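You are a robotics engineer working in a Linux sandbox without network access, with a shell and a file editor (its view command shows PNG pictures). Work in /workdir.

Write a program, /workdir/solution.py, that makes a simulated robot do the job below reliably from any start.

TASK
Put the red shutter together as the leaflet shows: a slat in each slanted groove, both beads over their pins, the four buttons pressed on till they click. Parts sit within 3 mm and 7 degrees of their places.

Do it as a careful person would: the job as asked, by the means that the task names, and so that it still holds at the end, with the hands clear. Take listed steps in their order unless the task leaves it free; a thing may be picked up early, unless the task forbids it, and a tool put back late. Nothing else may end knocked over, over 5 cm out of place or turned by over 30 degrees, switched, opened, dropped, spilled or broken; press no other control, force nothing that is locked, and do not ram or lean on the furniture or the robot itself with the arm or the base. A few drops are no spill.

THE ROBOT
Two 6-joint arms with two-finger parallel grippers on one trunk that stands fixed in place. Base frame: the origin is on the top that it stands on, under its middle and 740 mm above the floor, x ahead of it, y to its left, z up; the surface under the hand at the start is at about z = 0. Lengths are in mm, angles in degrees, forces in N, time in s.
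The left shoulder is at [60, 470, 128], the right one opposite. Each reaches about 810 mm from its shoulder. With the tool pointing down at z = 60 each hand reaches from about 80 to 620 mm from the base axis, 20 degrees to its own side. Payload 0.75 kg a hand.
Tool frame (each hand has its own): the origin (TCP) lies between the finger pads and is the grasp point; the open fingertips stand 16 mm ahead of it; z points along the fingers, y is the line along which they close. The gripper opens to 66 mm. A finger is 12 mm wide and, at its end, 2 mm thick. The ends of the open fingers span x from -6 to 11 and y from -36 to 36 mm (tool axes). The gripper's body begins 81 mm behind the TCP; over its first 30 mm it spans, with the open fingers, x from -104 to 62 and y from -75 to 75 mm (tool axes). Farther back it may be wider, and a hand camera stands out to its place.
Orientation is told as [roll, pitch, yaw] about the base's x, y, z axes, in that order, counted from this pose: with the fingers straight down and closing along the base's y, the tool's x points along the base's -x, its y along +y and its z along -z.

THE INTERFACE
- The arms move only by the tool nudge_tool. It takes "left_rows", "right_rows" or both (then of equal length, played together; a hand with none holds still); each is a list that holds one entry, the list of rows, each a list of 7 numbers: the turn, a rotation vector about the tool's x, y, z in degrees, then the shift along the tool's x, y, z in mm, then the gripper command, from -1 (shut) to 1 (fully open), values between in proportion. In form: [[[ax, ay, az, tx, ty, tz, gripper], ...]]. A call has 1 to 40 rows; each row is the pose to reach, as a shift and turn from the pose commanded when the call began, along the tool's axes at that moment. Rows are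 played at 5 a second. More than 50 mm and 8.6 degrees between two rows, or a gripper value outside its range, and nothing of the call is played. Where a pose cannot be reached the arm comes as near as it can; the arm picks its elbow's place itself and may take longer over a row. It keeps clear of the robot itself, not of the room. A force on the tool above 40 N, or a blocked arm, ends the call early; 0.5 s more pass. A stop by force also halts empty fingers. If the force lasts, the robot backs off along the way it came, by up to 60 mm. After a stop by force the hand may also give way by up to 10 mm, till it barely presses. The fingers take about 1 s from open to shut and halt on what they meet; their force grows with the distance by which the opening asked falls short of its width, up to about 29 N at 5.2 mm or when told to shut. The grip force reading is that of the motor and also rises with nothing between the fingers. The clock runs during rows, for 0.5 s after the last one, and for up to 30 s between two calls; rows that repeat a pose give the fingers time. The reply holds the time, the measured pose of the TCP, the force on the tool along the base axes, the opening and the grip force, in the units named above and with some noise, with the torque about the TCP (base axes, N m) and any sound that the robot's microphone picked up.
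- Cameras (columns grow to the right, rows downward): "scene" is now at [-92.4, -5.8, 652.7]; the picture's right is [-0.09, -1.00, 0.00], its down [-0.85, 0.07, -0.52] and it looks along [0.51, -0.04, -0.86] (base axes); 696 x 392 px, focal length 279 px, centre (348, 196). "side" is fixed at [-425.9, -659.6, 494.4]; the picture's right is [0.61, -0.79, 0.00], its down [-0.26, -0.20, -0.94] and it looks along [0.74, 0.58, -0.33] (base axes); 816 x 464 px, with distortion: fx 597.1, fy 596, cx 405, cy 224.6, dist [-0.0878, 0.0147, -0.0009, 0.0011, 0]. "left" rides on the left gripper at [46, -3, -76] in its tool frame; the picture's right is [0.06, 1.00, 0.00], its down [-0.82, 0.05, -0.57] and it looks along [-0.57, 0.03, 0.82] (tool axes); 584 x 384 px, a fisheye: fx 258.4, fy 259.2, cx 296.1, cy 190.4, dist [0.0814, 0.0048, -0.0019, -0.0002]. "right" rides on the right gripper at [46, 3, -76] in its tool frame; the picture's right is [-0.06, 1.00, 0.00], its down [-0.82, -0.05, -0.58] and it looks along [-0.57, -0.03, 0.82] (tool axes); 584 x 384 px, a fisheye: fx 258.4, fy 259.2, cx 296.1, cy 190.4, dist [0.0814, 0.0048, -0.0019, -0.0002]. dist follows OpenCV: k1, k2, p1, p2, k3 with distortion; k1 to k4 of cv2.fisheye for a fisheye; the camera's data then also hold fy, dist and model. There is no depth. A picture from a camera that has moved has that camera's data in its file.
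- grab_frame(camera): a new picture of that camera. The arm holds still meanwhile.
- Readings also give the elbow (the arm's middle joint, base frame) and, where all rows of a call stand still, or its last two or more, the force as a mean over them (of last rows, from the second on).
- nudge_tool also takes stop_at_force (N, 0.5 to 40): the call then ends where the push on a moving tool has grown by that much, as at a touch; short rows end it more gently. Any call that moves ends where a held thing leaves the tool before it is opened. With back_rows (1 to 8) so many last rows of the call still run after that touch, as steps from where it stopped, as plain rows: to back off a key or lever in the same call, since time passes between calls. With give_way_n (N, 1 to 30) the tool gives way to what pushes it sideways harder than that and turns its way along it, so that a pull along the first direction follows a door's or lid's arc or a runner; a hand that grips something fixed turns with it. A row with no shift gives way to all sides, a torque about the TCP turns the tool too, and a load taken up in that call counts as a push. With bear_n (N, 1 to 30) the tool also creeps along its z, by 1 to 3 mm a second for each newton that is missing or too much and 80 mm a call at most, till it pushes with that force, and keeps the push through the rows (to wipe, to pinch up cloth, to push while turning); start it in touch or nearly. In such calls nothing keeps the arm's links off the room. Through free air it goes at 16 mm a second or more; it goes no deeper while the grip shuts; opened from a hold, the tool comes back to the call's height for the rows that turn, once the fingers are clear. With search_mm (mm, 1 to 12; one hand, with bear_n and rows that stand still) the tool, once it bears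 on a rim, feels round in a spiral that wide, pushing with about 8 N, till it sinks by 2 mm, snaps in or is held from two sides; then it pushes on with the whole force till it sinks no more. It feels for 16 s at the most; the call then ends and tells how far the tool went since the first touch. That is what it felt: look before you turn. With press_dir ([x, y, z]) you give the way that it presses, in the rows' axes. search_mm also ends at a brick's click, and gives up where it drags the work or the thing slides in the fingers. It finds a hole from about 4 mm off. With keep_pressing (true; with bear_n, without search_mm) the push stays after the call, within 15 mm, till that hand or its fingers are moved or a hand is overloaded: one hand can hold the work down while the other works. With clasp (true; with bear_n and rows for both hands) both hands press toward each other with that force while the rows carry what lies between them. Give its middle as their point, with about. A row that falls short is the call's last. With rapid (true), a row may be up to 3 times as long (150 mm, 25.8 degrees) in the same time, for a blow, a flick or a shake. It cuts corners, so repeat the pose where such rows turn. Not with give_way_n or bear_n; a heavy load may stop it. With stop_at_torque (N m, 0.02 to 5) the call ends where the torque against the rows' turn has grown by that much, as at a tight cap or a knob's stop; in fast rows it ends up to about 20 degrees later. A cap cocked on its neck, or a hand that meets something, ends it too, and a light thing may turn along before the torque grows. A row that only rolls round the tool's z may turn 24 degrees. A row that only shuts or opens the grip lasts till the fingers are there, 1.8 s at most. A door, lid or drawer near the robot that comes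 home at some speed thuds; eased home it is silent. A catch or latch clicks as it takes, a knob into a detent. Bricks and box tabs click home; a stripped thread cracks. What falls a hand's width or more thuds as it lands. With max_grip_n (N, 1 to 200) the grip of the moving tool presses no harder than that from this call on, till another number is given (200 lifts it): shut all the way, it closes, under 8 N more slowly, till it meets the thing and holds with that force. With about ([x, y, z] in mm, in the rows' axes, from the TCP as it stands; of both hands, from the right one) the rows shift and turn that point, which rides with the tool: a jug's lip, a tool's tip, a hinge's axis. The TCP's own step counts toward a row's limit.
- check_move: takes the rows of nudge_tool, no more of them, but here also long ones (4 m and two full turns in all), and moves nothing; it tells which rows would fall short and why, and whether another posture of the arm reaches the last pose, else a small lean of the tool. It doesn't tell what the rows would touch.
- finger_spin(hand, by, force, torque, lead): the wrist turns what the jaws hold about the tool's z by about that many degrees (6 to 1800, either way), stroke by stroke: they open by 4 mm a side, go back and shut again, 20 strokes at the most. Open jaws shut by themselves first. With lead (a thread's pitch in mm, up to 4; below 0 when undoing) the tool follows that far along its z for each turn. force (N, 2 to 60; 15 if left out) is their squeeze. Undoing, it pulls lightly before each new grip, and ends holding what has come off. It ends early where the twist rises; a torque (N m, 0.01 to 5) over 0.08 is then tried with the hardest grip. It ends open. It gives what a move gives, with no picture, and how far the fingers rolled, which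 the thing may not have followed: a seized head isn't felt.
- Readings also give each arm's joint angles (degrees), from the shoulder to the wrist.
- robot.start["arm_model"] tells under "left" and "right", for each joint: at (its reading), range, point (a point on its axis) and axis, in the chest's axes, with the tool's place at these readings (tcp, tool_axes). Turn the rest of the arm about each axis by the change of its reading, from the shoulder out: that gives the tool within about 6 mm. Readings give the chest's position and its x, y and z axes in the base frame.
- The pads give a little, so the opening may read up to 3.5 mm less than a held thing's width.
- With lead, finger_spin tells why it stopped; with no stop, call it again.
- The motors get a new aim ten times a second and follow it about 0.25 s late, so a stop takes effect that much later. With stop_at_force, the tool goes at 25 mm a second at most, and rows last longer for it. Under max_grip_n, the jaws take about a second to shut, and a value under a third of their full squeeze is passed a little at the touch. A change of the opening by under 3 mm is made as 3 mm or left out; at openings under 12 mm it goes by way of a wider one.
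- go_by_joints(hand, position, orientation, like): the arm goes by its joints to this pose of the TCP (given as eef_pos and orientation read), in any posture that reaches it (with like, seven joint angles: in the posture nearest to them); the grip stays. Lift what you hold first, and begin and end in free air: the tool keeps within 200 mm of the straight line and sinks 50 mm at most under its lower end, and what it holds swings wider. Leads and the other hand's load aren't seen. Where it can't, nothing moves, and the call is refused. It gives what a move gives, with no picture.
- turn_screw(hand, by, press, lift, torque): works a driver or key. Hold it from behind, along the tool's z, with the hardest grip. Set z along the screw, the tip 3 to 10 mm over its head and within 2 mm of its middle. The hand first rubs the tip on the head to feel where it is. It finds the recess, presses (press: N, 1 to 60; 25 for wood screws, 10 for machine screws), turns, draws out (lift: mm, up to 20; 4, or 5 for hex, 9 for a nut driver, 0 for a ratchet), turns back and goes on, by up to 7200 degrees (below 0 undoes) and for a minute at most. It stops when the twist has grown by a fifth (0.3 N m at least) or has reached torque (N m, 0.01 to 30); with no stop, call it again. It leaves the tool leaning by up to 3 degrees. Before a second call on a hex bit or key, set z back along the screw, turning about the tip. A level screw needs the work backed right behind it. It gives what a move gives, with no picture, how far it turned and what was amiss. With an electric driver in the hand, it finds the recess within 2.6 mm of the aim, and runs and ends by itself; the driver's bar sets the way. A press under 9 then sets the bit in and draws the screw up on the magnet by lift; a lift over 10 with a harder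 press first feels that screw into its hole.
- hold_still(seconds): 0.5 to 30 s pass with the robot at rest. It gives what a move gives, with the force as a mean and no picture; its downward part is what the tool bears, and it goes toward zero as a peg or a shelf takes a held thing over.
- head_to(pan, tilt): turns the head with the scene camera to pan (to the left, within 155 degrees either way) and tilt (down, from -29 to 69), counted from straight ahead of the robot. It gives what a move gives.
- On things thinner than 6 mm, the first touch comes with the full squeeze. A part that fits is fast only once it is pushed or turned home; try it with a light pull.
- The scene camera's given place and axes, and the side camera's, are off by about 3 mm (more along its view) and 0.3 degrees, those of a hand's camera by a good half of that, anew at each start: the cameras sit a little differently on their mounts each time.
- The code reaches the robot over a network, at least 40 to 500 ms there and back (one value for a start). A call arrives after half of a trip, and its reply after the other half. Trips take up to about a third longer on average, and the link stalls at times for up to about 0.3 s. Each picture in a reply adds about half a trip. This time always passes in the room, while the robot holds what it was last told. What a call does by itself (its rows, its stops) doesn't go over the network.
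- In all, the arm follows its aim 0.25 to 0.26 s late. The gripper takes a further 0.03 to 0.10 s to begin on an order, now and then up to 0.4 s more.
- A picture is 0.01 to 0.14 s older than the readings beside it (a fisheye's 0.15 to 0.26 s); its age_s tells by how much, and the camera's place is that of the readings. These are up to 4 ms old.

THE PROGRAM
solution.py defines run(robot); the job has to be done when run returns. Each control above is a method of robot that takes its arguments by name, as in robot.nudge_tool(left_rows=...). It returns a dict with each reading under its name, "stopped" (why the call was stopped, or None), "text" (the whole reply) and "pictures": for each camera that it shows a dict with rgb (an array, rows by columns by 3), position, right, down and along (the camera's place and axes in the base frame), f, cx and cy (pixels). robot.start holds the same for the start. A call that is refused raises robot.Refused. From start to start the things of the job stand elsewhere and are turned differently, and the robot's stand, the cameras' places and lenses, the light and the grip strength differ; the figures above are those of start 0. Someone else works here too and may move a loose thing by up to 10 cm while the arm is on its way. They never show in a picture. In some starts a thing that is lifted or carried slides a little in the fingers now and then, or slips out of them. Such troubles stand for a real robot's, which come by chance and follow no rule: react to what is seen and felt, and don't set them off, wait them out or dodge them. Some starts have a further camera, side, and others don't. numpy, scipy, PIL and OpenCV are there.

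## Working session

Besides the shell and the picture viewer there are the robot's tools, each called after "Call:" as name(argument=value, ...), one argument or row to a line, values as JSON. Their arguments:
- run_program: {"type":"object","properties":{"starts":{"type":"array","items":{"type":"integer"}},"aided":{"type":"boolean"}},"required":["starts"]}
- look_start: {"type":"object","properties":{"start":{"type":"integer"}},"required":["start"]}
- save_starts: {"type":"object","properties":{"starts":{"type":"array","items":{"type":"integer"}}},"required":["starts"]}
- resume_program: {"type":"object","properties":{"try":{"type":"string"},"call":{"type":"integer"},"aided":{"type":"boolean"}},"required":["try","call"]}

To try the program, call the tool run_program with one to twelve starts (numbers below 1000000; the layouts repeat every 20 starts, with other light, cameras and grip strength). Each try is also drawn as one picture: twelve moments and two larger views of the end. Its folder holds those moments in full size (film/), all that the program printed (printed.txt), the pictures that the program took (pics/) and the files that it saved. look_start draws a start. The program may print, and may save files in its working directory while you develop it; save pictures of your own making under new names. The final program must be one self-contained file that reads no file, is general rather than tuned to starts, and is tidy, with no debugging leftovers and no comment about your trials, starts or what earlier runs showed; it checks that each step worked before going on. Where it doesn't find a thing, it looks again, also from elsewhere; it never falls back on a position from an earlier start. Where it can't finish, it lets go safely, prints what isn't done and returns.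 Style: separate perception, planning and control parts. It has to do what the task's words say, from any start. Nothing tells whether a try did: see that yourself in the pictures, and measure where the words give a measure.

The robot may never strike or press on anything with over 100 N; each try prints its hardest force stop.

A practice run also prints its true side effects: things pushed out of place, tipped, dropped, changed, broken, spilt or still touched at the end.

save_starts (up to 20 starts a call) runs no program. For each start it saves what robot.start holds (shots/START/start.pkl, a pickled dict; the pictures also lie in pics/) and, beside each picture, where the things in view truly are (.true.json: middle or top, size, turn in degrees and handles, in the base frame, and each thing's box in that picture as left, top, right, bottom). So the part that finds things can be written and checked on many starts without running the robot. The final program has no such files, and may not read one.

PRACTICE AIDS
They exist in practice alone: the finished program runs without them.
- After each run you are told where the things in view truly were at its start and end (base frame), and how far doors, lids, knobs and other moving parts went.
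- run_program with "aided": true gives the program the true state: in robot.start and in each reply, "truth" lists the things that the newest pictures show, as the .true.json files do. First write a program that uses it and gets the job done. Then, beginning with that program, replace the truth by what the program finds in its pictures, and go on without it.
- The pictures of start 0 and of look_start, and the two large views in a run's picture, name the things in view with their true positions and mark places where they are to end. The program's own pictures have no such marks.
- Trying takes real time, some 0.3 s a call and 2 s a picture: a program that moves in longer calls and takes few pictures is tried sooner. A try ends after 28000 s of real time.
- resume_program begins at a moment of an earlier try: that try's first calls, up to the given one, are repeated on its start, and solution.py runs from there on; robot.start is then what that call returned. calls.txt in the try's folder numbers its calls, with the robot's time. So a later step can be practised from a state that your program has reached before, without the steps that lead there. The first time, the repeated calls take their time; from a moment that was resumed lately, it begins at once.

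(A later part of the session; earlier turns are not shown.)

```bash
cd /workdir && cat src/d_x_search.py src/d_y_bench.py src/e_kinematics.py
```

```text
class Plan:
    """A picture redrawn as seen from straight above, for one height: a square of the table."""

    def __init__(self, view, middle, side, height, step, ignored=()):
        self.middle, self.step, self.height = np.asarray(middle, float)[:2], step, height
        self.count = int(side / step) // 2 * 2 + 1
        spread = (np.arange(self.count) - self.count // 2) * step
        x, y = np.meshgrid(self.middle[0] + spread, self.middle[1] + spread)
        self.points = np.stack([x, y, np.full_like(x, height)], -1)
        local = apply(inv(view.place), self.points)
        pixels = view.pixels(local)
        self.rgb = view.colours(pixels)
        self.known = (view.shows(pixels, 1) & (local[..., 2] > 0)) * (1 - black(self.rgb))
        floor = view.place[:3, 3] + (self.points - view.place[:3, 3]) * view.place[2, 3] / (view.place[2, 3] - height)
        for block in ignored:
            self.known[block.hides(floor, view.place[:3, 3])] = 0

    def turned(self, image, yaw):
        turn = cv2.getRotationMatrix2D((self.count // 2,) * 2, float(yaw), 1)
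        return cv2.warpAffine(np.float32(image), turn, (self.count, self.count))

    def place(self, row, column, yaw):
        offset = (np.array([column, row]) - self.count // 2) * self.step
        return pose((*self.middle, self.height), (0, 0, yaw)) @ pose((*offset, 0))

    def mean(self, image, length, width, ahead=0.0, aside=0.0):
        """At each place, the mean over a strip that lies ahead of it and aside."""
        size = tuple(int(max(1, round(s / self.step)) // 2 * 2 + 1) for s in (length, width))
        shift = (-int(round(aside / self.step)), -int(round(ahead / self.step)))
        return np.roll(cv2.blur(image, size, borderType=cv2.BORDER_CONSTANT), shift, (0, 1))

    def bars(self, value, length, width, margin, least, yaws=range(-90, 90, 3)):
        """Bars of this size within which the value is higher than all round: their poses, best first."""
        found = []
        for yaw in yaws:
            known, image = self.turned(self.known, yaw), self.turned(value * self.known, yaw)
            strip = lambda *s: (self.mean(image, *s) + 1e-4) / (self.mean(known, *s) + 1e-2)
            thirds = [strip(length / 3, 0.6 * width, a * length / 3) for a in (-1, 0, 1)]
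            inside = (np.minimum.reduce(thirds) + sum(thirds) / 3) / 2
            sides = np.maximum(*[strip(length, 4, 0, s * (width / 2 + margin)) for s in (1, -1)])
            ends = sum(strip(12, 0.6 * width, s * (length / 2 + 8)) for s in (1, -1)) / 2
            score = inside - 0.75 * sides - 0.25 * ends
            peaks = (score > least) & (score >= cv2.dilate(score, np.ones((7, 15))))
            found += [(score[r, c], self.place(r, c, yaw)) for r, c in np.argwhere(peaks)]
        kept = []
        for score, place in sorted(found, key=lambda item: -item[0]):
            apart = [np.abs(apply(inv(other), place[:3, 3])) for _, other in kept]
            if all(a[0] > 0.8 * length or a[1] > width / 2 + 12 for a in apart):
                kept.append((score, place))
        return kept

    def dots(self, value, least):
        """Round spots of a button's size within which the value is higher than all round, best first."""
        reach = int(22 / self.step)
        radius = np.hypot(*np.mgrid[-reach:reach + 1, -reach:reach + 1]) * self.step
        over = lambda image, mask: cv2.filter2D(np.float32(image), -1, np.float32(mask / mask.sum()))
        ring = (radius > 16) & (radius < 21)
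        score = over(value * self.known, radius < 9) - over(value * self.known, ring) / (over(self.known, ring) + 1e-3)
        plain = over(np.maximum(green(self.rgb), red(self.rgb)) * self.known, ring) > 0.55 * over(self.known, ring) + 0.1
        peaks = (score > least) & (score >= cv2.dilate(score, np.uint8(radius < 15))) & plain
        return sorted(((score[r, c], self.place(r, c, 0)) for r, c in np.argwhere(peaks)), key=lambda item: -item[0])


def whiteness(rgb):
    return np.log(np.clip(rgb.min(-1), 60, None) / 60) * (1 - red(rgb))


def spot_frame(view):
    """The frame's rough pose: the best place for a red ring with a broad end."""
    plan, best = Plan(view, (330, 0), 1000, FRAME_TOP, 4), (0, None)
    for yaw in range(-21, 22, 3):
        paint = plan.turned(red(plan.rgb), yaw)
        ring = [plan.mean(paint, 24, 390, s * 85, 0) for s in (1, -1)]
        ring += [plan.mean(paint, 140, 56, 0, -168), plan.mean(paint, 140, 14, 0, 190)]
        around = [plan.mean(paint, 12, 390, 110, 0), plan.mean(paint, 70, 280, -30, 22)]
        around += [plan.mean(paint, 190, 16, 0, s * 212) for s in (1, -1)]
        score = (sum(ring) - sum(around)) / 4
        row, column = np.unravel_index(score.argmax(), score.shape)
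        if score[row, column] > best[0]:
            best = (score[row, column], shifted(plan.place(row, column, yaw), -Z * FRAME_TOP))
    return best


def spot_leaflet(view, frame):
    """The leaflet, which stands behind the frame: a block round the best place for a pale sheet."""
    shifts, half = np.arange(-500, 501, 5.0), int(LEAFLET.half[1] / 5)
    y, z = np.meshgrid(shifts, np.linspace(-70, 145, 30))
    pixels = view.pixels(apply(inv(view.place) @ frame @ LEAFLET.place, np.stack([0 * y, y, z], -1)))
    shown = view.shows(pixels)
    profile = (pale(view.colours(pixels)) * shown).sum(0) / (shown.sum(0) + 1)
    window = np.r_[-np.ones(8), np.ones(8), np.full(2 * half - 15, 0.3), np.ones(8), -np.ones(8)]
    shift = shifts[np.convolve(profile, window, "same").argmax()]
    return Box(frame @ shifted(LEAFLET.place, Y * shift), 2 * LEAFLET.half + Y * 20)

def fit_in(view, shape, place, spread, reaches, blockers=(), pivot=None):
    """Fits a shape from a guess in the base frame; the spread counts along the guess's own axes."""
    back = inv(view.place)
    fit = fit_shape(view, shape, back @ place, spread, reaches, back @ (place if pivot is None else pivot),
                    [block.moved(back) for block in blockers])
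    fit.place = view.place @ fit.seen
    return fit


class Part:
    """A loose part: its kind, where it was last seen, and the seat that it has been put in."""

    def __init__(self, kind, place):
        self.kind, self.place, self.seat = kind, place, None

    def block(self):
        return Box(self.place, SIZES[self.kind])


class Bench:
    """What is known of the things on the table, and how pictures keep that up to date."""

    def __init__(self, view, arms):
        self.arms, self.parts, self.stands, self.stains = arms, [], [], []
        self.feet, self.post = robot_feet([arm.chain for arm in arms]), rod(Z * 90, view.place[:3, 3], 50)
        self.first_frame = self.frame = self.leaflet = None

    def find_frame(self, view):
        score, rough = spot_frame(view)
        if score < 0.5:
            return False
        fit = fit_in(view, FRAME_SHAPE, rough, [6, 6, 3, 0.4, 0.4, 2], (5, 3, 2))
        if fit.share < 0.6:
            return False
        self.first_frame = self.frame = pose((*fit.place[:2, 3], 0), (0, 0, heading(fit.place)))
        self.leaflet = spot_leaflet(view, self.frame)
        return True

    def resting(self, without=()):
        return [p for p in self.parts if p not in without and all(p is not arm.part for arm in self.arms)]

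    def loose(self, kind):
        return [p for p in self.resting() if p.kind == kind and p.seat is None]

    def frame_blocks(self, grown=0.0):
        return [block.moved(self.frame).grown(grown) for block in FRAME_BLOCKS]

    def obstacles(self, without=()):
        fixed = self.feet + self.stands + [self.post, self.leaflet] + [pin.moved(self.frame) for pin in PINS]
        return fixed + self.frame_blocks() + [p.block() for p in self.resting(without)]

    def blockers(self, arm, view, without=None):
        """What may hide an edge from this hand's camera."""
        out = [p.block().grown(0.8) for p in self.resting([without])]
        if arm.part and arm.part is not without:
            out.append(Box(view.tool @ arm.held, SIZES[arm.part.kind]).grown(2))
        return out

    def see_frame(self, arm, view):
        """The frame's pose as this picture has it, or None; the arm's calibration learns from it."""
        if len(arm.calibration.sightings) < 3:
            spread, reaches = [6, 6, 6, 4, 4, 4], (30, 22, 15, 10, 6, 4, 3, 2)
        else:
            spread, reaches = [2, 2, 2, 0.5, 0.5, 0.5], (8, 5, 3, 2)
        fit = fit_in(view, FRAME_SHAPE, self.frame, spread, reaches, self.blockers(arm, view), view.place)
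        if fit.share < 0.55 or fit.count < 40:
            return None
        arm.calibration.learn_frame(view.joints, fit, self.first_frame)
        arm.locate(view)
        self.frame = nudged(self.first_frame, arm.calibration.values[18:])
        return view.place @ fit.seen

    def see_loose(self, arm, view, part):
        """Finds a part near where it was last seen."""
        blockers = self.blockers(arm, view, part) + self.frame_blocks()
        spread = [6, 6, 1, 0.7, 0.3, 2] if part.kind != "button" else [8, 8, 0.7, 0.3, 0.3, 0.1]
        fit = fit_in(view, SHAPES[part.kind], part.place, spread, (14, 10, 7, 5, 3, 2), blockers)
        if fit.share < 0.65 or fit.count < 25:
            return False
        part.place = fit.place
        return True

    def see_held(self, arm, view):
        """Finds how the part sits in the fingers."""
        fit = fit_in(view, SHAPES[arm.part.kind], view.tool @ arm.held, [3, 1.5, 3, 0.2, 2.5, 0.5], (14, 10, 7, 5, 3, 2),
                     pivot=view.tool)
        if fit.share < 0.55 or fit.count < 20:
            return False
        arm.held = inv(view.tool) @ fit.place
        return True

    def see_seated(self, arm, view, part, seat):
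        """The part's pose in the axes of the seat that it should be in, or None."""
        frame = self.see_frame(arm, view)
        target = (self.frame if frame is None else frame) @ seat
        fit = fit_in(view, SHAPES[part.kind], target, [1, 1, 4, 1, 1, 0.3], (10, 7, 5, 3, 2),
                     self.blockers(arm, view, part) + self.frame_blocks(-1)[2:])
        return inv(target) @ fit.place if fit.share > 0.55 and fit.count > 20 else None

    def survey(self, view, kinds):
        """Finds the loose parts of these kinds afresh in a picture of the whole table."""
        fit = fit_in(view, FRAME_SHAPE, self.frame, [4, 4, 4, 0.4, 0.4, 0.4], (5, 3, 2),
                     [p.block() for p in self.resting() if p.seat is not None], view.place)
        if fit.share > 0.6:
            view.place = self.frame @ inv(fit.seen)
        known = [self.leaflet, Box.between((-104, -204, 0), (104, 204, PIN_TOP)).moved(self.frame)] + self.feet
        for kind in kinds:
            self.parts = [p for p in self.parts if p not in self.loose(kind)]
            wanted = COUNTS[kind] - sum(p.kind == kind for p in self.parts)
            found = sorted(self.candidates(view, kind, known), key=lambda item: -item[0])[:wanted]
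            self.parts += [Part(kind, place @ pose((0, 0, -SIZES[kind][2] / 2))) for _, place in found]

    def candidates(self, view, kind, known):
        if kind == "slat":
            plans = [Plan(view, (360, y), 620, COMB_FLOOR + SLAT[2], 2, known) for y in (350, -350)]
            return [bar for plan in plans for bar in plan.bars(whiteness(plan.rgb), SLAT[0], SLAT[1], 5, 0.22)]
        if kind == "bead":
            plan = Plan(view, (200, 0), 900, REST_TOP + BEAD[2], 3, known)
            return plan.bars(red(plan.rgb), BEAD[0], BEAD[1], 11, 0.6)
        plan = Plan(view, (230, 0), 1300, 10, 2, known + [p.block().grown(5) for p in self.loose("slat")])
        return [(score, shifted(place, Z * (BUTTON[2] - 10))) for score, place in plan.dots(whiteness(plan.rgb), 0.3)
                if all(norm(place[:2, 3] - stain[:2]) > 12 for stain in self.stains)]


# ============================== planning ==============================

JOINTS = [0, 1, 3, 4, 5, 6]                 # the readings hold a seventh joint that never moves


class Chain:
    """Forward and inverse kinematics of one arm, in the base frame."""

    def __init__(self, model, chest):
        self.home = np.array(model["at"])[JOINTS]
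        self.limits = np.array(model["range"])[JOINTS]
        self.axes = unit(np.array(model["axis"])[JOINTS]) @ chest[:3, :3].T
        self.points = apply(chest, np.array(model["point"])[JOINTS])
        self.tool = chest @ from_axes(np.array(model["tool_axes"]).T, model["tcp"])
        self.shoulder, elbow, wrist = self.points[[1, 2, 4]]
        self.upper, self.fore, self.hand = norm(elbow - self.shoulder), norm(wrist - elbow), norm(self.tool[:3, 3] - wrist)
        self.home_fold = self.fold(wrist)

    def frames(self, q):
        """The tool's pose, and each joint's axis and a point on it."""
        t, axes, points = np.eye(4), np.empty((6, 3)), np.empty((6, 3))
        for j in range(6):
            axes[j], points[j] = t[:3, :3] @ self.axes[j], apply(t, self.points[j])
            step = turned(self.axes[j] * (q[j] - self.home[j]))
            step[:3, 3] = self.points[j] - step[:3, :3] @ self.points[j]
            t = t @ step
        return t @ self.tool, axes, points

    def forward(self, q):
        return self.frames(q)[0]

    def jacobian(self, q):
        tool, axes, points = self.frames(q)
        return tool, np.vstack([np.radians(np.cross(axes, tool[:3, 3] - points)).T, axes.T])

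    def fold(self, wrist):
        """Bearing, lean of the upper arm and bend of the elbow that bring the wrist to this point."""
        way = wrist - self.shoulder
        span = np.clip(norm(way), 30, self.upper + self.fore - 0.1)
        lean = np.arccos(way[2] / norm(way)) - np.arccos((self.upper ** 2 + span ** 2 - self.fore ** 2) / (2 * self.upper * span))
        bend = np.arccos((span ** 2 - self.upper ** 2 - self.fore ** 2) / (2 * self.upper * self.fore))
        return np.degrees([np.arctan2(way[1], way[0]) * np.sign(self.axes[0, 2]), lean, bend])

    def posture(self, target):
        """Joint angles for this pose, with the elbow up and the wrist bent forward; or None."""
        wrist = target[:3, 3] - self.hand * target[:3, 2]
        if norm(wrist - self.shoulder) > self.upper + self.fore - 1:
            return None
        q = np.r_[self.home[:3] + self.fold(wrist) - self.home_fold, 0, 0, 0]
        straight, axes, _ = self.frames(q)
        signs = np.sign([axes[3] @ straight[:3, 2], axes[4] @ straight[:3, 1], axes[5] @ straight[:3, 2]])
        turn = Rotation.from_matrix(straight[:3, :3].T @ target[:3, :3] @ turned((0, 1e-3, 0))[:3, :3])
        q[3:] = turn.as_euler("ZYZ", degrees=True) * signs
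        if q[4] < 0:
            q[3:] = q[3] + 180, -q[4], q[5] + 180
        return self.solve(target, (q + 180) % 360 - 180)

    def solve(self, target, q):
        """Joint angles near q that give this pose, or None."""
        q, scale = np.array(q, float), np.array([1, 1, 1, 4, 4, 4.0])
        for _ in range(25):
            tool, jacobian = self.jacobian(q)
            error = gap(tool, target) * scale
            if norm(error) < 0.01:
                return q
            jacobian = jacobian * scale[:, None]
            step = np.linalg.solve(jacobian.T @ jacobian + 0.02 * np.eye(6), jacobian.T @ error)
            q += step * min(1, 15 / np.abs(step).max())
        return None

    def ease(self, q):
        """Degrees to the nearest joint limit, stretched elbow or straight wrist."""
        return min((q - self.limits[:, 0]).min(), (self.limits[:, 1] - q).min(),
                   q[2] - self.home[2] + self.home_fold[2] - 12, q[4] - 12)

    def loads(self, q):
        """Roughly the torque of the arm's weight about each joint, in N m."""
        tool, axes, points = self.frames(q)
        masses = [(1, 0.8, 0.3 * points[1] + 0.7 * points[2]), (2, 0.6, 0.5 * (points[2] + points[4])),
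                  (4, 0.9, 0.5 * (points[4] + tool[:3, 3]))]
        out = np.zeros(6)
        for last, mass, place in masses:
            arms = np.cross(place - points[:last + 1], -Z * mass * 9.81e-3)
            out[:last + 1] += (arms * axes[:last + 1]).sum(1)
        return out


class Calibration:
    """How an arm truly stands against its readings, learnt from every picture of the frame.

    The unknowns: each joint's offset, its bending under load, the camera's seat, and the frame's pose."""

    SPREAD = np.array([2.5] * 6 + [0.1, 0.3, 0.4, 1, 1, 0.1] + [1.7, 1.7, 2.2, 0.2, 0.2, 0.2] + [4, 4, 0.4, 0.03, 0.03, 0.15])
    FLOOR = np.diag([0.35] * 3 + [0.07] * 3) ** 2

    def __init__(self, chain, mount):
        self.chain, self.given_mount = chain, mount
        self.values, self.sightings = np.zeros(24), []

    def true(self, read):
        return read + self.values[:6] + self.values[6:12] * self.chain.loads(read)

    def read(self, true):
        return true - self.values[:6] - self.values[6:12] * self.chain.loads(true - self.values[:6])

    def mount(self, values=None):
        values = self.values if values is None else values
        return self.given_mount @ pose(values[12:15], values[15:18])

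    def learn_grip(self, seen):
        """A gripped part, seen at this pose from the camera, lies midway between the fingers."""
        self.learn(lambda values: (self.mount(values) @ seen)[1:2, 3] / 0.3)

    def learn_frame(self, read, fit, frame):
        loads = self.chain.loads(read)
        weight = np.linalg.inv(np.linalg.cholesky(fit.covariance + self.FLOOR))

        def misfit(values):
            camera = self.chain.forward(read + values[:6] + values[6:12] * loads) @ self.mount(values)
            off = inv(camera) @ nudged(frame, values[18:]) @ inv(fit.seen)
            return weight @ np.r_[off[:3, 3], turn_of(off)]

        self.learn(misfit)

    def learn(self, misfit):
        def slopes():
            return np.stack([misfit(self.values + 0.01 * d) - misfit(self.values) for d in np.eye(24)], 1) / 0.01

        self.sightings.append([misfit, slopes, slopes()])
        for _ in range(3):
            information, pull = np.diag(self.SPREAD ** -2), self.values / self.SPREAD ** 2
            for sighting in self.sightings:
                if len(self.sightings) < 5:
                    sighting[2] = sighting[1]()
                errors = sighting[0](self.values)
                trust = 1 / (1 + errors @ errors / 60) if len(self.sightings) > 4 else 1
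                information = information + trust * sighting[2].T @ sighting[2]
                pull = pull + trust * sighting[2].T @ errors
            self.values = self.values - np.linalg.solve(information, pull)
```

```bash
cd /workdir && cat src/f_planning.py src/f_z_plans.py src/g_arm.py
```

```text
class Blocked(Exception):
    """A step cannot be done from here."""


class Missing(Blocked):
    """A part is not where it should be."""


def rod(a, b, width):
    along = unit(b - a)
    across = unit(np.cross(along, X if abs(along[2]) > 0.9 else Z))
    return Box(from_axes(np.array([along, across, np.cross(along, across)]).T, (a + b) / 2), (norm(b - a), width, width))


HAND_BODY = [Box.between((-27, -76, -97), (27, 76, -68)),        # the fingers' rail, in the tool's axes
             Box.between((27, -9, -92), (62, 9, -68)),           # the camera
             Box.between((-104, -24, -142), (-27, 24, -90)),     # the bracket across from it
             Box.between((-40, -34, -230), (32, 34, -97))]       # the wrist


def finger_slices(opening, marks):
    """The fingers are wedges: for each, blocks between these distances from its tip."""
    return [Box.between((-4 - 0.42 * min(far, 58), s * opening / 2, 16 - near),
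                        (8 + 0.48 * min(far, 58), s * (opening / 2 + min(2 + 0.43 * far, 25)), 16 - far))
            for s in (1, -1) for near, far in marks]


@functools.lru_cache(maxsize=None)
def hand_points(opening):
    slices = finger_slices(opening, [(s, s) for s in (0, 5, 10, 15, 21, 28, 36, 46, 58, 72)])
    return np.vstack([block.surface(16) for block in HAND_BODY + slices])


def arm_blocks(chain, q, opening):
    tool, _, points = chain.frames(q)
    hand = HAND_BODY + finger_slices(opening, ((0, 8), (8, 20), (20, 38), (38, 84)))
    return [rod(points[1], points[2], 90), rod(points[2], points[4], 70)] + [block.moved(tool) for block in hand]


def pillar(foot, width, height):
    return [Box(pose(foot + Z * height / 2, (0, 0, yaw)), (width, 0.42 * width, height)) for yaw in (0, 45, 90, 135)]


def robot_feet(chains):
    """What the camera post and the arms stand on."""
    blocks = pillar(np.zeros(3), 104, 55) + [Box.between((-40, -40, 55), (40, 40, 115))]
    for chain in chains:
        blocks += pillar(chain.shoulder * [1, 1, 0], 204, 20) + pillar(chain.shoulder * [1, 1, 0], 135, 170)
    return blocks


class Space:
    """The room as one arm has to mind it, with this opening and this load (a block in the tool's axes)."""

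    def __init__(self, chain, blocks, opening, load=None):
        self.chain = chain
        self.points = hand_points(round(opening))
        self.load = np.empty((0, 3)) if load is None else load.surface(12)
        self.back = np.array([inv(block.place) for block in blocks])
        self.half = np.array([block.half for block in blocks])

    def nearest(self, points, most=45.0):
        """How far these points are from the table and the nearest block."""
        middle = points.mean(0)
        reach = np.linalg.norm(points - middle, axis=1).max() + most
        near = box_distance(self.back[:, :3, :3] @ middle + self.back[:, :3, 3], self.half) < reach
        local = points @ self.back[near, :3, :3].transpose(0, 2, 1) + self.back[near, None, :3, 3]
        return min(points[:, 2].min(), box_distance(local, self.half[near, None]).min(initial=most))

    def clearance(self, q, with_load=True):
        tool, _, joints = self.chain.frames(q)
        points = apply(tool, np.vstack([self.points, self.load]) if with_load else self.points)
        forearm = joints[2] + np.linspace(0, 1, 9)[:, None] * (joints[4] - joints[2])
        upper = rod(joints[1], joints[2], 80)
        return min(self.nearest(points), self.nearest(forearm, 77) - 32, upper.distance(points).min())

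    def allows(self, tool, clearance, ease=4.0, with_load=True):
        """The posture for this pose if it is easy and clear enough, else None."""
        q = self.chain.posture(tool)
        return q if q is not None and self.chain.ease(q) >= ease and self.clearance(q, with_load) >= clearance else None

    def line(self, q, target, step=14.0):
        """Postures along the straight way from q to a pose, or None."""
        begin = self.chain.forward(q)
        way, path = gap(begin, target), [q]
        count = int(np.ceil(max(norm(way[:3]) / step, norm(way[3:]) / 3, 1e-6)))
        for i in range(1, count + 1):
            q = self.chain.solve(nudged(begin, way * i / count), q)
            if q is None or self.chain.ease(q) < min(1, self.chain.ease(path[0]) - 1) or np.abs(q - path[-1]).max() > 20:
                return None
            path.append(q)
        return path

    @staticmethod
    def swing(a, b):
        return list(np.linspace(a, b, 2 + int(np.abs(b - a).max() / 2)))

    def is_clear(self, path, margin=16.0):
        """Whether the path keeps the margin, or near its ends at least as much room as they have."""
        places = np.array([self.chain.forward(q)[:3, 3] for q in path])
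        ends = [self.clearance(path[i]) - 1.5 + 0.2 * np.maximum(np.linalg.norm(places - places[i], axis=1) - 25, 0)
                for i in (0, -1)]
        needed = np.minimum(margin, np.minimum(*ends))
        return all(self.clearance(q) >= least for q, least in zip(path, needed))

    def exits(self, q):
        """Ways out of a posture into freer air: none, or upward and toward the shoulder."""
        yield [q]
        tool = self.chain.forward(q)
        inward = unit((self.chain.shoulder - tool[:3, 3]) * [1, 1, 0])
        for up, back in ((35, 0), (70, 0), (35, 50), (70, 60), (130, 30), (130, 120), (200, 100), (60, -80), (150, -100)):
            path = self.line(q, shifted(tool, Z * up + inward * back))
            if path and self.is_clear(path):
                yield path

    def route(self, q, goal, by_way_of):
        """A clear path between two postures."""
        direct = self.line(q, self.chain.forward(goal))
        if direct and np.abs(direct[-1] - goal).max() < 5 and self.is_clear(direct):
            return direct
        pairs = sorted(((a, b[::-1]) for b in list(self.exits(goal)) for a in list(self.exits(q))),
                       key=lambda pair: len(pair[0]) + len(pair[1]))
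        for middle in [[]] + [[posture] for posture in by_way_of]:
            for out, into in pairs:
                stops = [out[-1]] + middle + [into[0]]
                across = [p for a, b in zip(stops, stops[1:]) for p in self.swing(a, b)]
                if self.is_clear(across):
                    return out + across + into
        raise Blocked("no clear way for the arm")


OPENINGS = {"slat": 24.0, "bead": 35.0, "button": 34.0}       # the fingers as they come down on a part
RELEASES = {"slat": 14.0, "bead": 35.0, "button": 28.0}       # and as they let it go
LOOK_FROM = 50.0


def lifted(place, by):
    return place @ pose((0, 0, by))


def hold(kind, lean):
    """A part's pose in the tool's axes: fingers across its y, leaning so that they point toward its +x."""
    tips = {"slat": (-34, 0, -2), "bead": (-94, 0, -3.2), "button": (0.1 * lean, 0, -3.8 + 0.08 * abs(lean))}[kind]
    return inv(pose(tips, (0, -lean, 0)) @ tool_pose((0, 0, 0)) @ pose((-2, 0, -16)))


class Way:
    """How an arm holds a part at one place: the turn of the part's axes about their z, and the fingers' lean."""

    def __init__(self, arm, spin, lean, merit):
        self.arm, self.spin, self.lean, self.merit = arm, turned((0, 0, spin)), lean, merit


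class Planner:
    """Chooses arms, grips and paths."""

    def __init__(self, bench):
        self.bench = bench

    def other(self, arm):
        return self.bench.arms[arm is self.bench.arms[0]]

    def space(self, arm, opening=None, without=(), alone=False):
        other, blocks = self.other(arm), self.bench.obstacles(without)
        if not alone:
            blocks += arm_blocks(other.chain, other.joints(), other.gap())
        load = Box(arm.held, SIZES[arm.part.kind]) if arm.part else None
        return Space(arm.chain, blocks, arm.gap() if opening is None else opening, load)

    @staticmethod
    def rest(arm, ahead=210, out=0, height=230):
        x, y, _ = arm.chain.shoulder
        return arm.chain.posture(tool_pose((x + ahead, y + np.sign(y) * out, height)))

    @staticmethod
    def merit(space, tools, least):
        """How comfortable the worst of these poses is; None if one is out of reach or too tight."""
        worst = np.inf
        for tool in tools:
            q = space.chain.posture(tool)
            if q is None or space.chain.ease(q) < 3:
                return None
            clearance = space.clearance(q, with_load=False)
            if clearance < least:
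                return None
            worst = min(worst, min(space.chain.ease(q), 20) + 3 * min(clearance, 4) - abs(q[5]) / 30)
        return worst

    def ways(self, arm, kind, place, opening, heights, without=()):
        """The best way for each lean in which this arm can hold a part at this place."""
        space, best = self.space(arm, opening, without, alone=True), {}
        spins = range(0, 360, 20) if kind == "button" else (0, 180)
        for lean in {"slat": (0, 10, 20), "bead": (0, 12), "button": (0, 14, 28, -14, -28)}[kind]:
            for spin in spins:
                tools = [lifted(place, h) @ turned((0, 0, spin)) @ inv(hold(kind, lean)) for h in heights]
                merit = self.merit(space, tools, -4 if kind == "bead" else 0)
                if merit is not None and (lean not in best or merit - abs(lean) / 4 > best[lean].merit):
                    best[lean] = Way(arm, spin, lean, merit - abs(lean) / 4)
        return best

    def takes(self, arm, part):
        return self.ways(arm, part.kind, part.place, OPENINGS[part.kind], (0, LOOK_FROM), [part])

    def puts(self, arm, kind, seat):
        heights = {"slat": (24, 58), "bead": (3, 35), "button": (0, 30)}[kind]
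        return self.ways(arm, kind, self.bench.frame @ seat, RELEASES[kind], heights)

    def options(self, kind, seats):
        """For each loose part and seat, the best take and put: by one arm if that can be, else by one each."""
        arms, table = self.bench.arms, {}
        puts = [[way for arm in arms for way in self.puts(arm, kind, seat).values()] for seat in seats]
        for part in self.bench.loose(kind):
            takes = [way for arm in arms for way in self.takes(arm, part).values()]
            for index, ends in enumerate(puts):
                pairs = [(a.merit + b.merit - (0 if a.arm is b.arm else 100), a, b) for a in takes for b in ends
                         if a.arm is not b.arm or a.lean == b.lean]
                if pairs:
                    table[part, index] = max(pairs, key=lambda pair: pair[0])
        return table

    def choose(self, kind, seats):
        """The part, the seat, and the ways to take and put it, for the next step."""
        table, parts = self.options(kind, seats), self.bench.loose(kind)
        if not table:
            raise Missing(f"no {kind} in reach")
        best = (-np.inf, None)
        for order in itertools.permutations(parts + [None] * (len(seats) - len(parts)), len(seats)):
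            pairs = [pair for pair in zip(order, range(len(seats))) if pair in table]
            total = sum(table[pair][0] + 1000 for pair in pairs)
            if pairs and total > best[0]:
                best = (total, pairs[0])
        part, index = best[1]
        return part, seats[index], table[part, index][1], table[part, index][2]

    def meeting(self, giver, taker, given, taken):
        """Where the giver is to show its part so that the taker can grip it; given and taken are its poses in their tools."""
        spaces, options = [self.space(arm, alone=True) for arm in (giver, taker)], []
        side = np.sign(giver.chain.shoulder[1])
        for x, z, spin in itertools.product((260, 320, 380), (210, 250, 300), range(0, 360, 30)):
            place = pose((x, 0, z), (-90 * side, 0, 0)) @ turned((0, 0, spin))
            tools = [place @ inv(given), place @ inv(taken), place @ inv(taken) @ pose((0, 0, -LOOK_FROM))]
            postures = [arm.chain.posture(tool) for arm, tool in zip((giver, taker, taker), tools)]
            if all(q is not None and giver.chain.ease(q) > 15 for q in postures):
                twist = max(np.abs(q[[3, 5]]).max() for q in postures)
                options.append((z + 2 * twist, place, postures))
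        for _, place, postures in sorted(options, key=lambda option: option[0]):
            if all(space.clearance(q) > 30 for space, q in zip(spaces + spaces[1:], postures)):
                return place
        raise Blocked("no place to pass the part from hand to hand")


# ============================== control ==============================

class Link:
    """The robot, with its newest readings."""

    def __init__(self, robot):
        self.robot, self.reading, self.clicks = robot, dict(robot.start), 0
        self.chest = from_axes(np.array(robot.start["chest axes"]).T, robot.start["chest position"])

    def call(self, name, **arguments):
        try:
            reply = getattr(self.robot, name)(**arguments)
        except self.robot.Refused as refusal:
            raise Blocked(str(refusal)) from refusal
        self.reading.update(reply)
        self.clicks += "click" in reply["text"].lower()
        return reply

    def picture(self, camera):
        return View(self.call("grab_frame", camera=camera)["pictures"][camera])


class Friction:
    """How far each joint's aim has to lead it, from its load and the way it moves; learnt as the arm lands."""

    USUAL = np.array([[0, 0.14, 0, 0], [-0.1, 0.2, -0.15, 0.09], [-0.1, 0.2, -0.1, 0.03],
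                      [0, 0.15, -0.2, 0], [0.05, 0.17, -0.2, 0], [0, 0.17, 0, 0]])
    SPREAD, NOISE = np.array([0.08, 0.08, 0.03, 0.03]), 0.1

    def __init__(self):
        self.factors = self.USUAL.copy()
        self.doubt = np.tile(np.diag(self.SPREAD ** 2), (6, 1, 1))

    @staticmethod
    def terms(loads, way):
        return np.stack([np.ones(6), way, loads, way * np.abs(loads)], 1)

    def lead(self, loads, way):
        return (self.factors * self.terms(loads, way)).sum(1)

    def learn(self, loads, way, lead):
        surprise = np.clip(lead - self.lead(loads, way), -0.3, 0.3)
        for j, terms in enumerate(self.terms(loads, way)):
            if way[j]:
                self.doubt[j, :2, :2] += np.eye(2) * 0.012 ** 2
                gain = self.doubt[j] @ terms / (terms @ self.doubt[j] @ terms + self.NOISE ** 2)
                self.factors[j] += gain * surprise[j]
                self.doubt[j] -= np.outer(gain, terms @ self.doubt[j])


class Arm:
    """One arm. It is told true joint angles and poses, and turns them into aims for its soft joints."""

    STIFFNESS = np.radians([43, 265, 227, 10, 37, 10])          # N m a degree

    def __init__(self, link, side):
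        self.link, self.side = link, side
        self.chain = Chain(link.reading["arm_model"][side], link.chest)
        self.aim, self.aim_known = self.read(), False
        self.calibration = Calibration(self.chain, inv(self.aim) @ View(link.robot.start["pictures"][side]).place)
        self.friction = Friction()
        self.opening, self.part, self.held = self.width(), None, None

    def value(self, name):
        return self.link.reading[f"{self.side}_{name}"]

    def read(self):
        return tool_pose(self.value("eef_pos"), self.value("orientation"))

    def width(self):
        return self.value("width")

    def gap(self):
        return max(self.opening, self.width())

    def read_joints(self, tool=None):
        rough = np.array(self.value("joint angles"))[JOINTS]
        exact = self.chain.solve(self.read() if tool is None else tool, rough)
        return rough if exact is None or np.abs(exact - rough).max() > 3 else exact

    def joints(self):
        return self.calibration.true(self.read_joints())

    def place(self):
        return self.chain.forward(self.joints())

    def look(self):
        view = self.link.picture(self.side)
        view.joints = self.read_joints(view.place @ inv(self.calibration.given_mount))
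        self.locate(view)
        return view

    def locate(self, view):
        view.tool = self.chain.forward(self.calibration.true(view.joints))
        view.place = view.tool @ self.calibration.mount()

    def aim_for(self, true, way, push=None):
        """The aim that brings the joints there, moving that way; push is a point and a force to bring to bear on it."""
        read = self.calibration.read(true)
        aim = read + self.friction.lead(self.chain.loads(read), way)
        if push is not None:
            _, axes, points = self.chain.frames(true)
            aim = aim + (np.cross(push[0] - points, push[1]) * axes).sum(1) / 1000 / self.STIFFNESS
        return self.chain.forward(aim)

    def renew_aim(self):
        """Sets the aim afresh to where the arm is; for free air."""
        aim = self.aim_for(self.joints(), np.zeros(6))
        angles = Rotation.from_matrix(aim[:3, :3] @ DOWN).as_euler("xyz", degrees=True)
        self.link.call("go_by_joints", hand=self.side, position=aim[:3, 3].tolist(), orientation=angles.tolist(),
                       like=list(self.value("joint angles")))
        self.aim, self.aim_known = aim, True

    def play(self, aims, **options):
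        """Plays these aims, one a row. Tells whether all of them were played."""
        grip = float(np.clip(self.opening / 33 - 1, -1, 1))
        for first in range(0, len(aims), 40):
            some = aims[first:first + 40]
            steps = [inv(self.aim) @ aim for aim in some]
            rows = [[*turn_of(step).tolist(), *step[:3, 3].tolist(), grip] for step in steps]
            reply = self.link.call("nudge_tool", **{f"{self.side}_rows": [rows]}, **options)
            self.aim = some[-1]
            if reply["stopped"] or "short by" in reply["text"]:
                self.aim, self.aim_known = self.aim_for(self.joints(), np.zeros(6)), False
                return False
        return True

    def paced(self, path, pace):
        """The path cut into rows of at most so many millimetres, with a gentle start and end."""
        poses = [self.chain.forward(q) for q in path]
        steps = np.array([gap(a, b) for a, b in zip(poses, poses[1:])])
        costs = np.maximum(np.linalg.norm(steps[:, :3], axis=1) / pace, np.linalg.norm(steps[:, 3:], axis=1) / 6.5)
        marks = np.r_[0, np.cumsum(costs + 1e-6)]
        shares = np.r_[0.5, np.ones(int(np.ceil(max(marks[-1] - 1.1, 0)))), 0.4, 0.2]
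        stops = np.r_[0, np.cumsum(shares)] / shares.sum() * marks[-1]
        return np.stack([np.interp(stops, marks, joint) for joint in np.transpose(path)], 1)

    def follow(self, path, pace=38.0, free=True, **options):
        """Goes along a path of postures, each joint's aim leading it by its friction."""
        rows = self.paced(path, pace)
        changes = np.diff(rows, axis=0)
        moves = np.abs(changes).sum(0) > 0.07
        ways = np.sign(changes) * moves
        aims = [self.aim_for(q, way) for q, way in zip([rows[0], *rows[1:], rows[-1]], [ways[0], *ways, ways[-1]])]
        done = self.play(aims, **options)
        if done and free:
            read, loads = self.read_joints(), self.chain.loads(rows[-1])
            slid = np.abs(rows[-1] - rows[max(-5, -len(rows))]) > 0.5
            aimed = self.chain.solve(self.aim, read)
            if self.aim_known and aimed is not None:
                self.friction.learn(loads, ways[-1] * slid, aimed - read)
        return done

    def grip(self, opening, rows=2):
        self.opening = opening
        self.play([self.aim] * rows)
```

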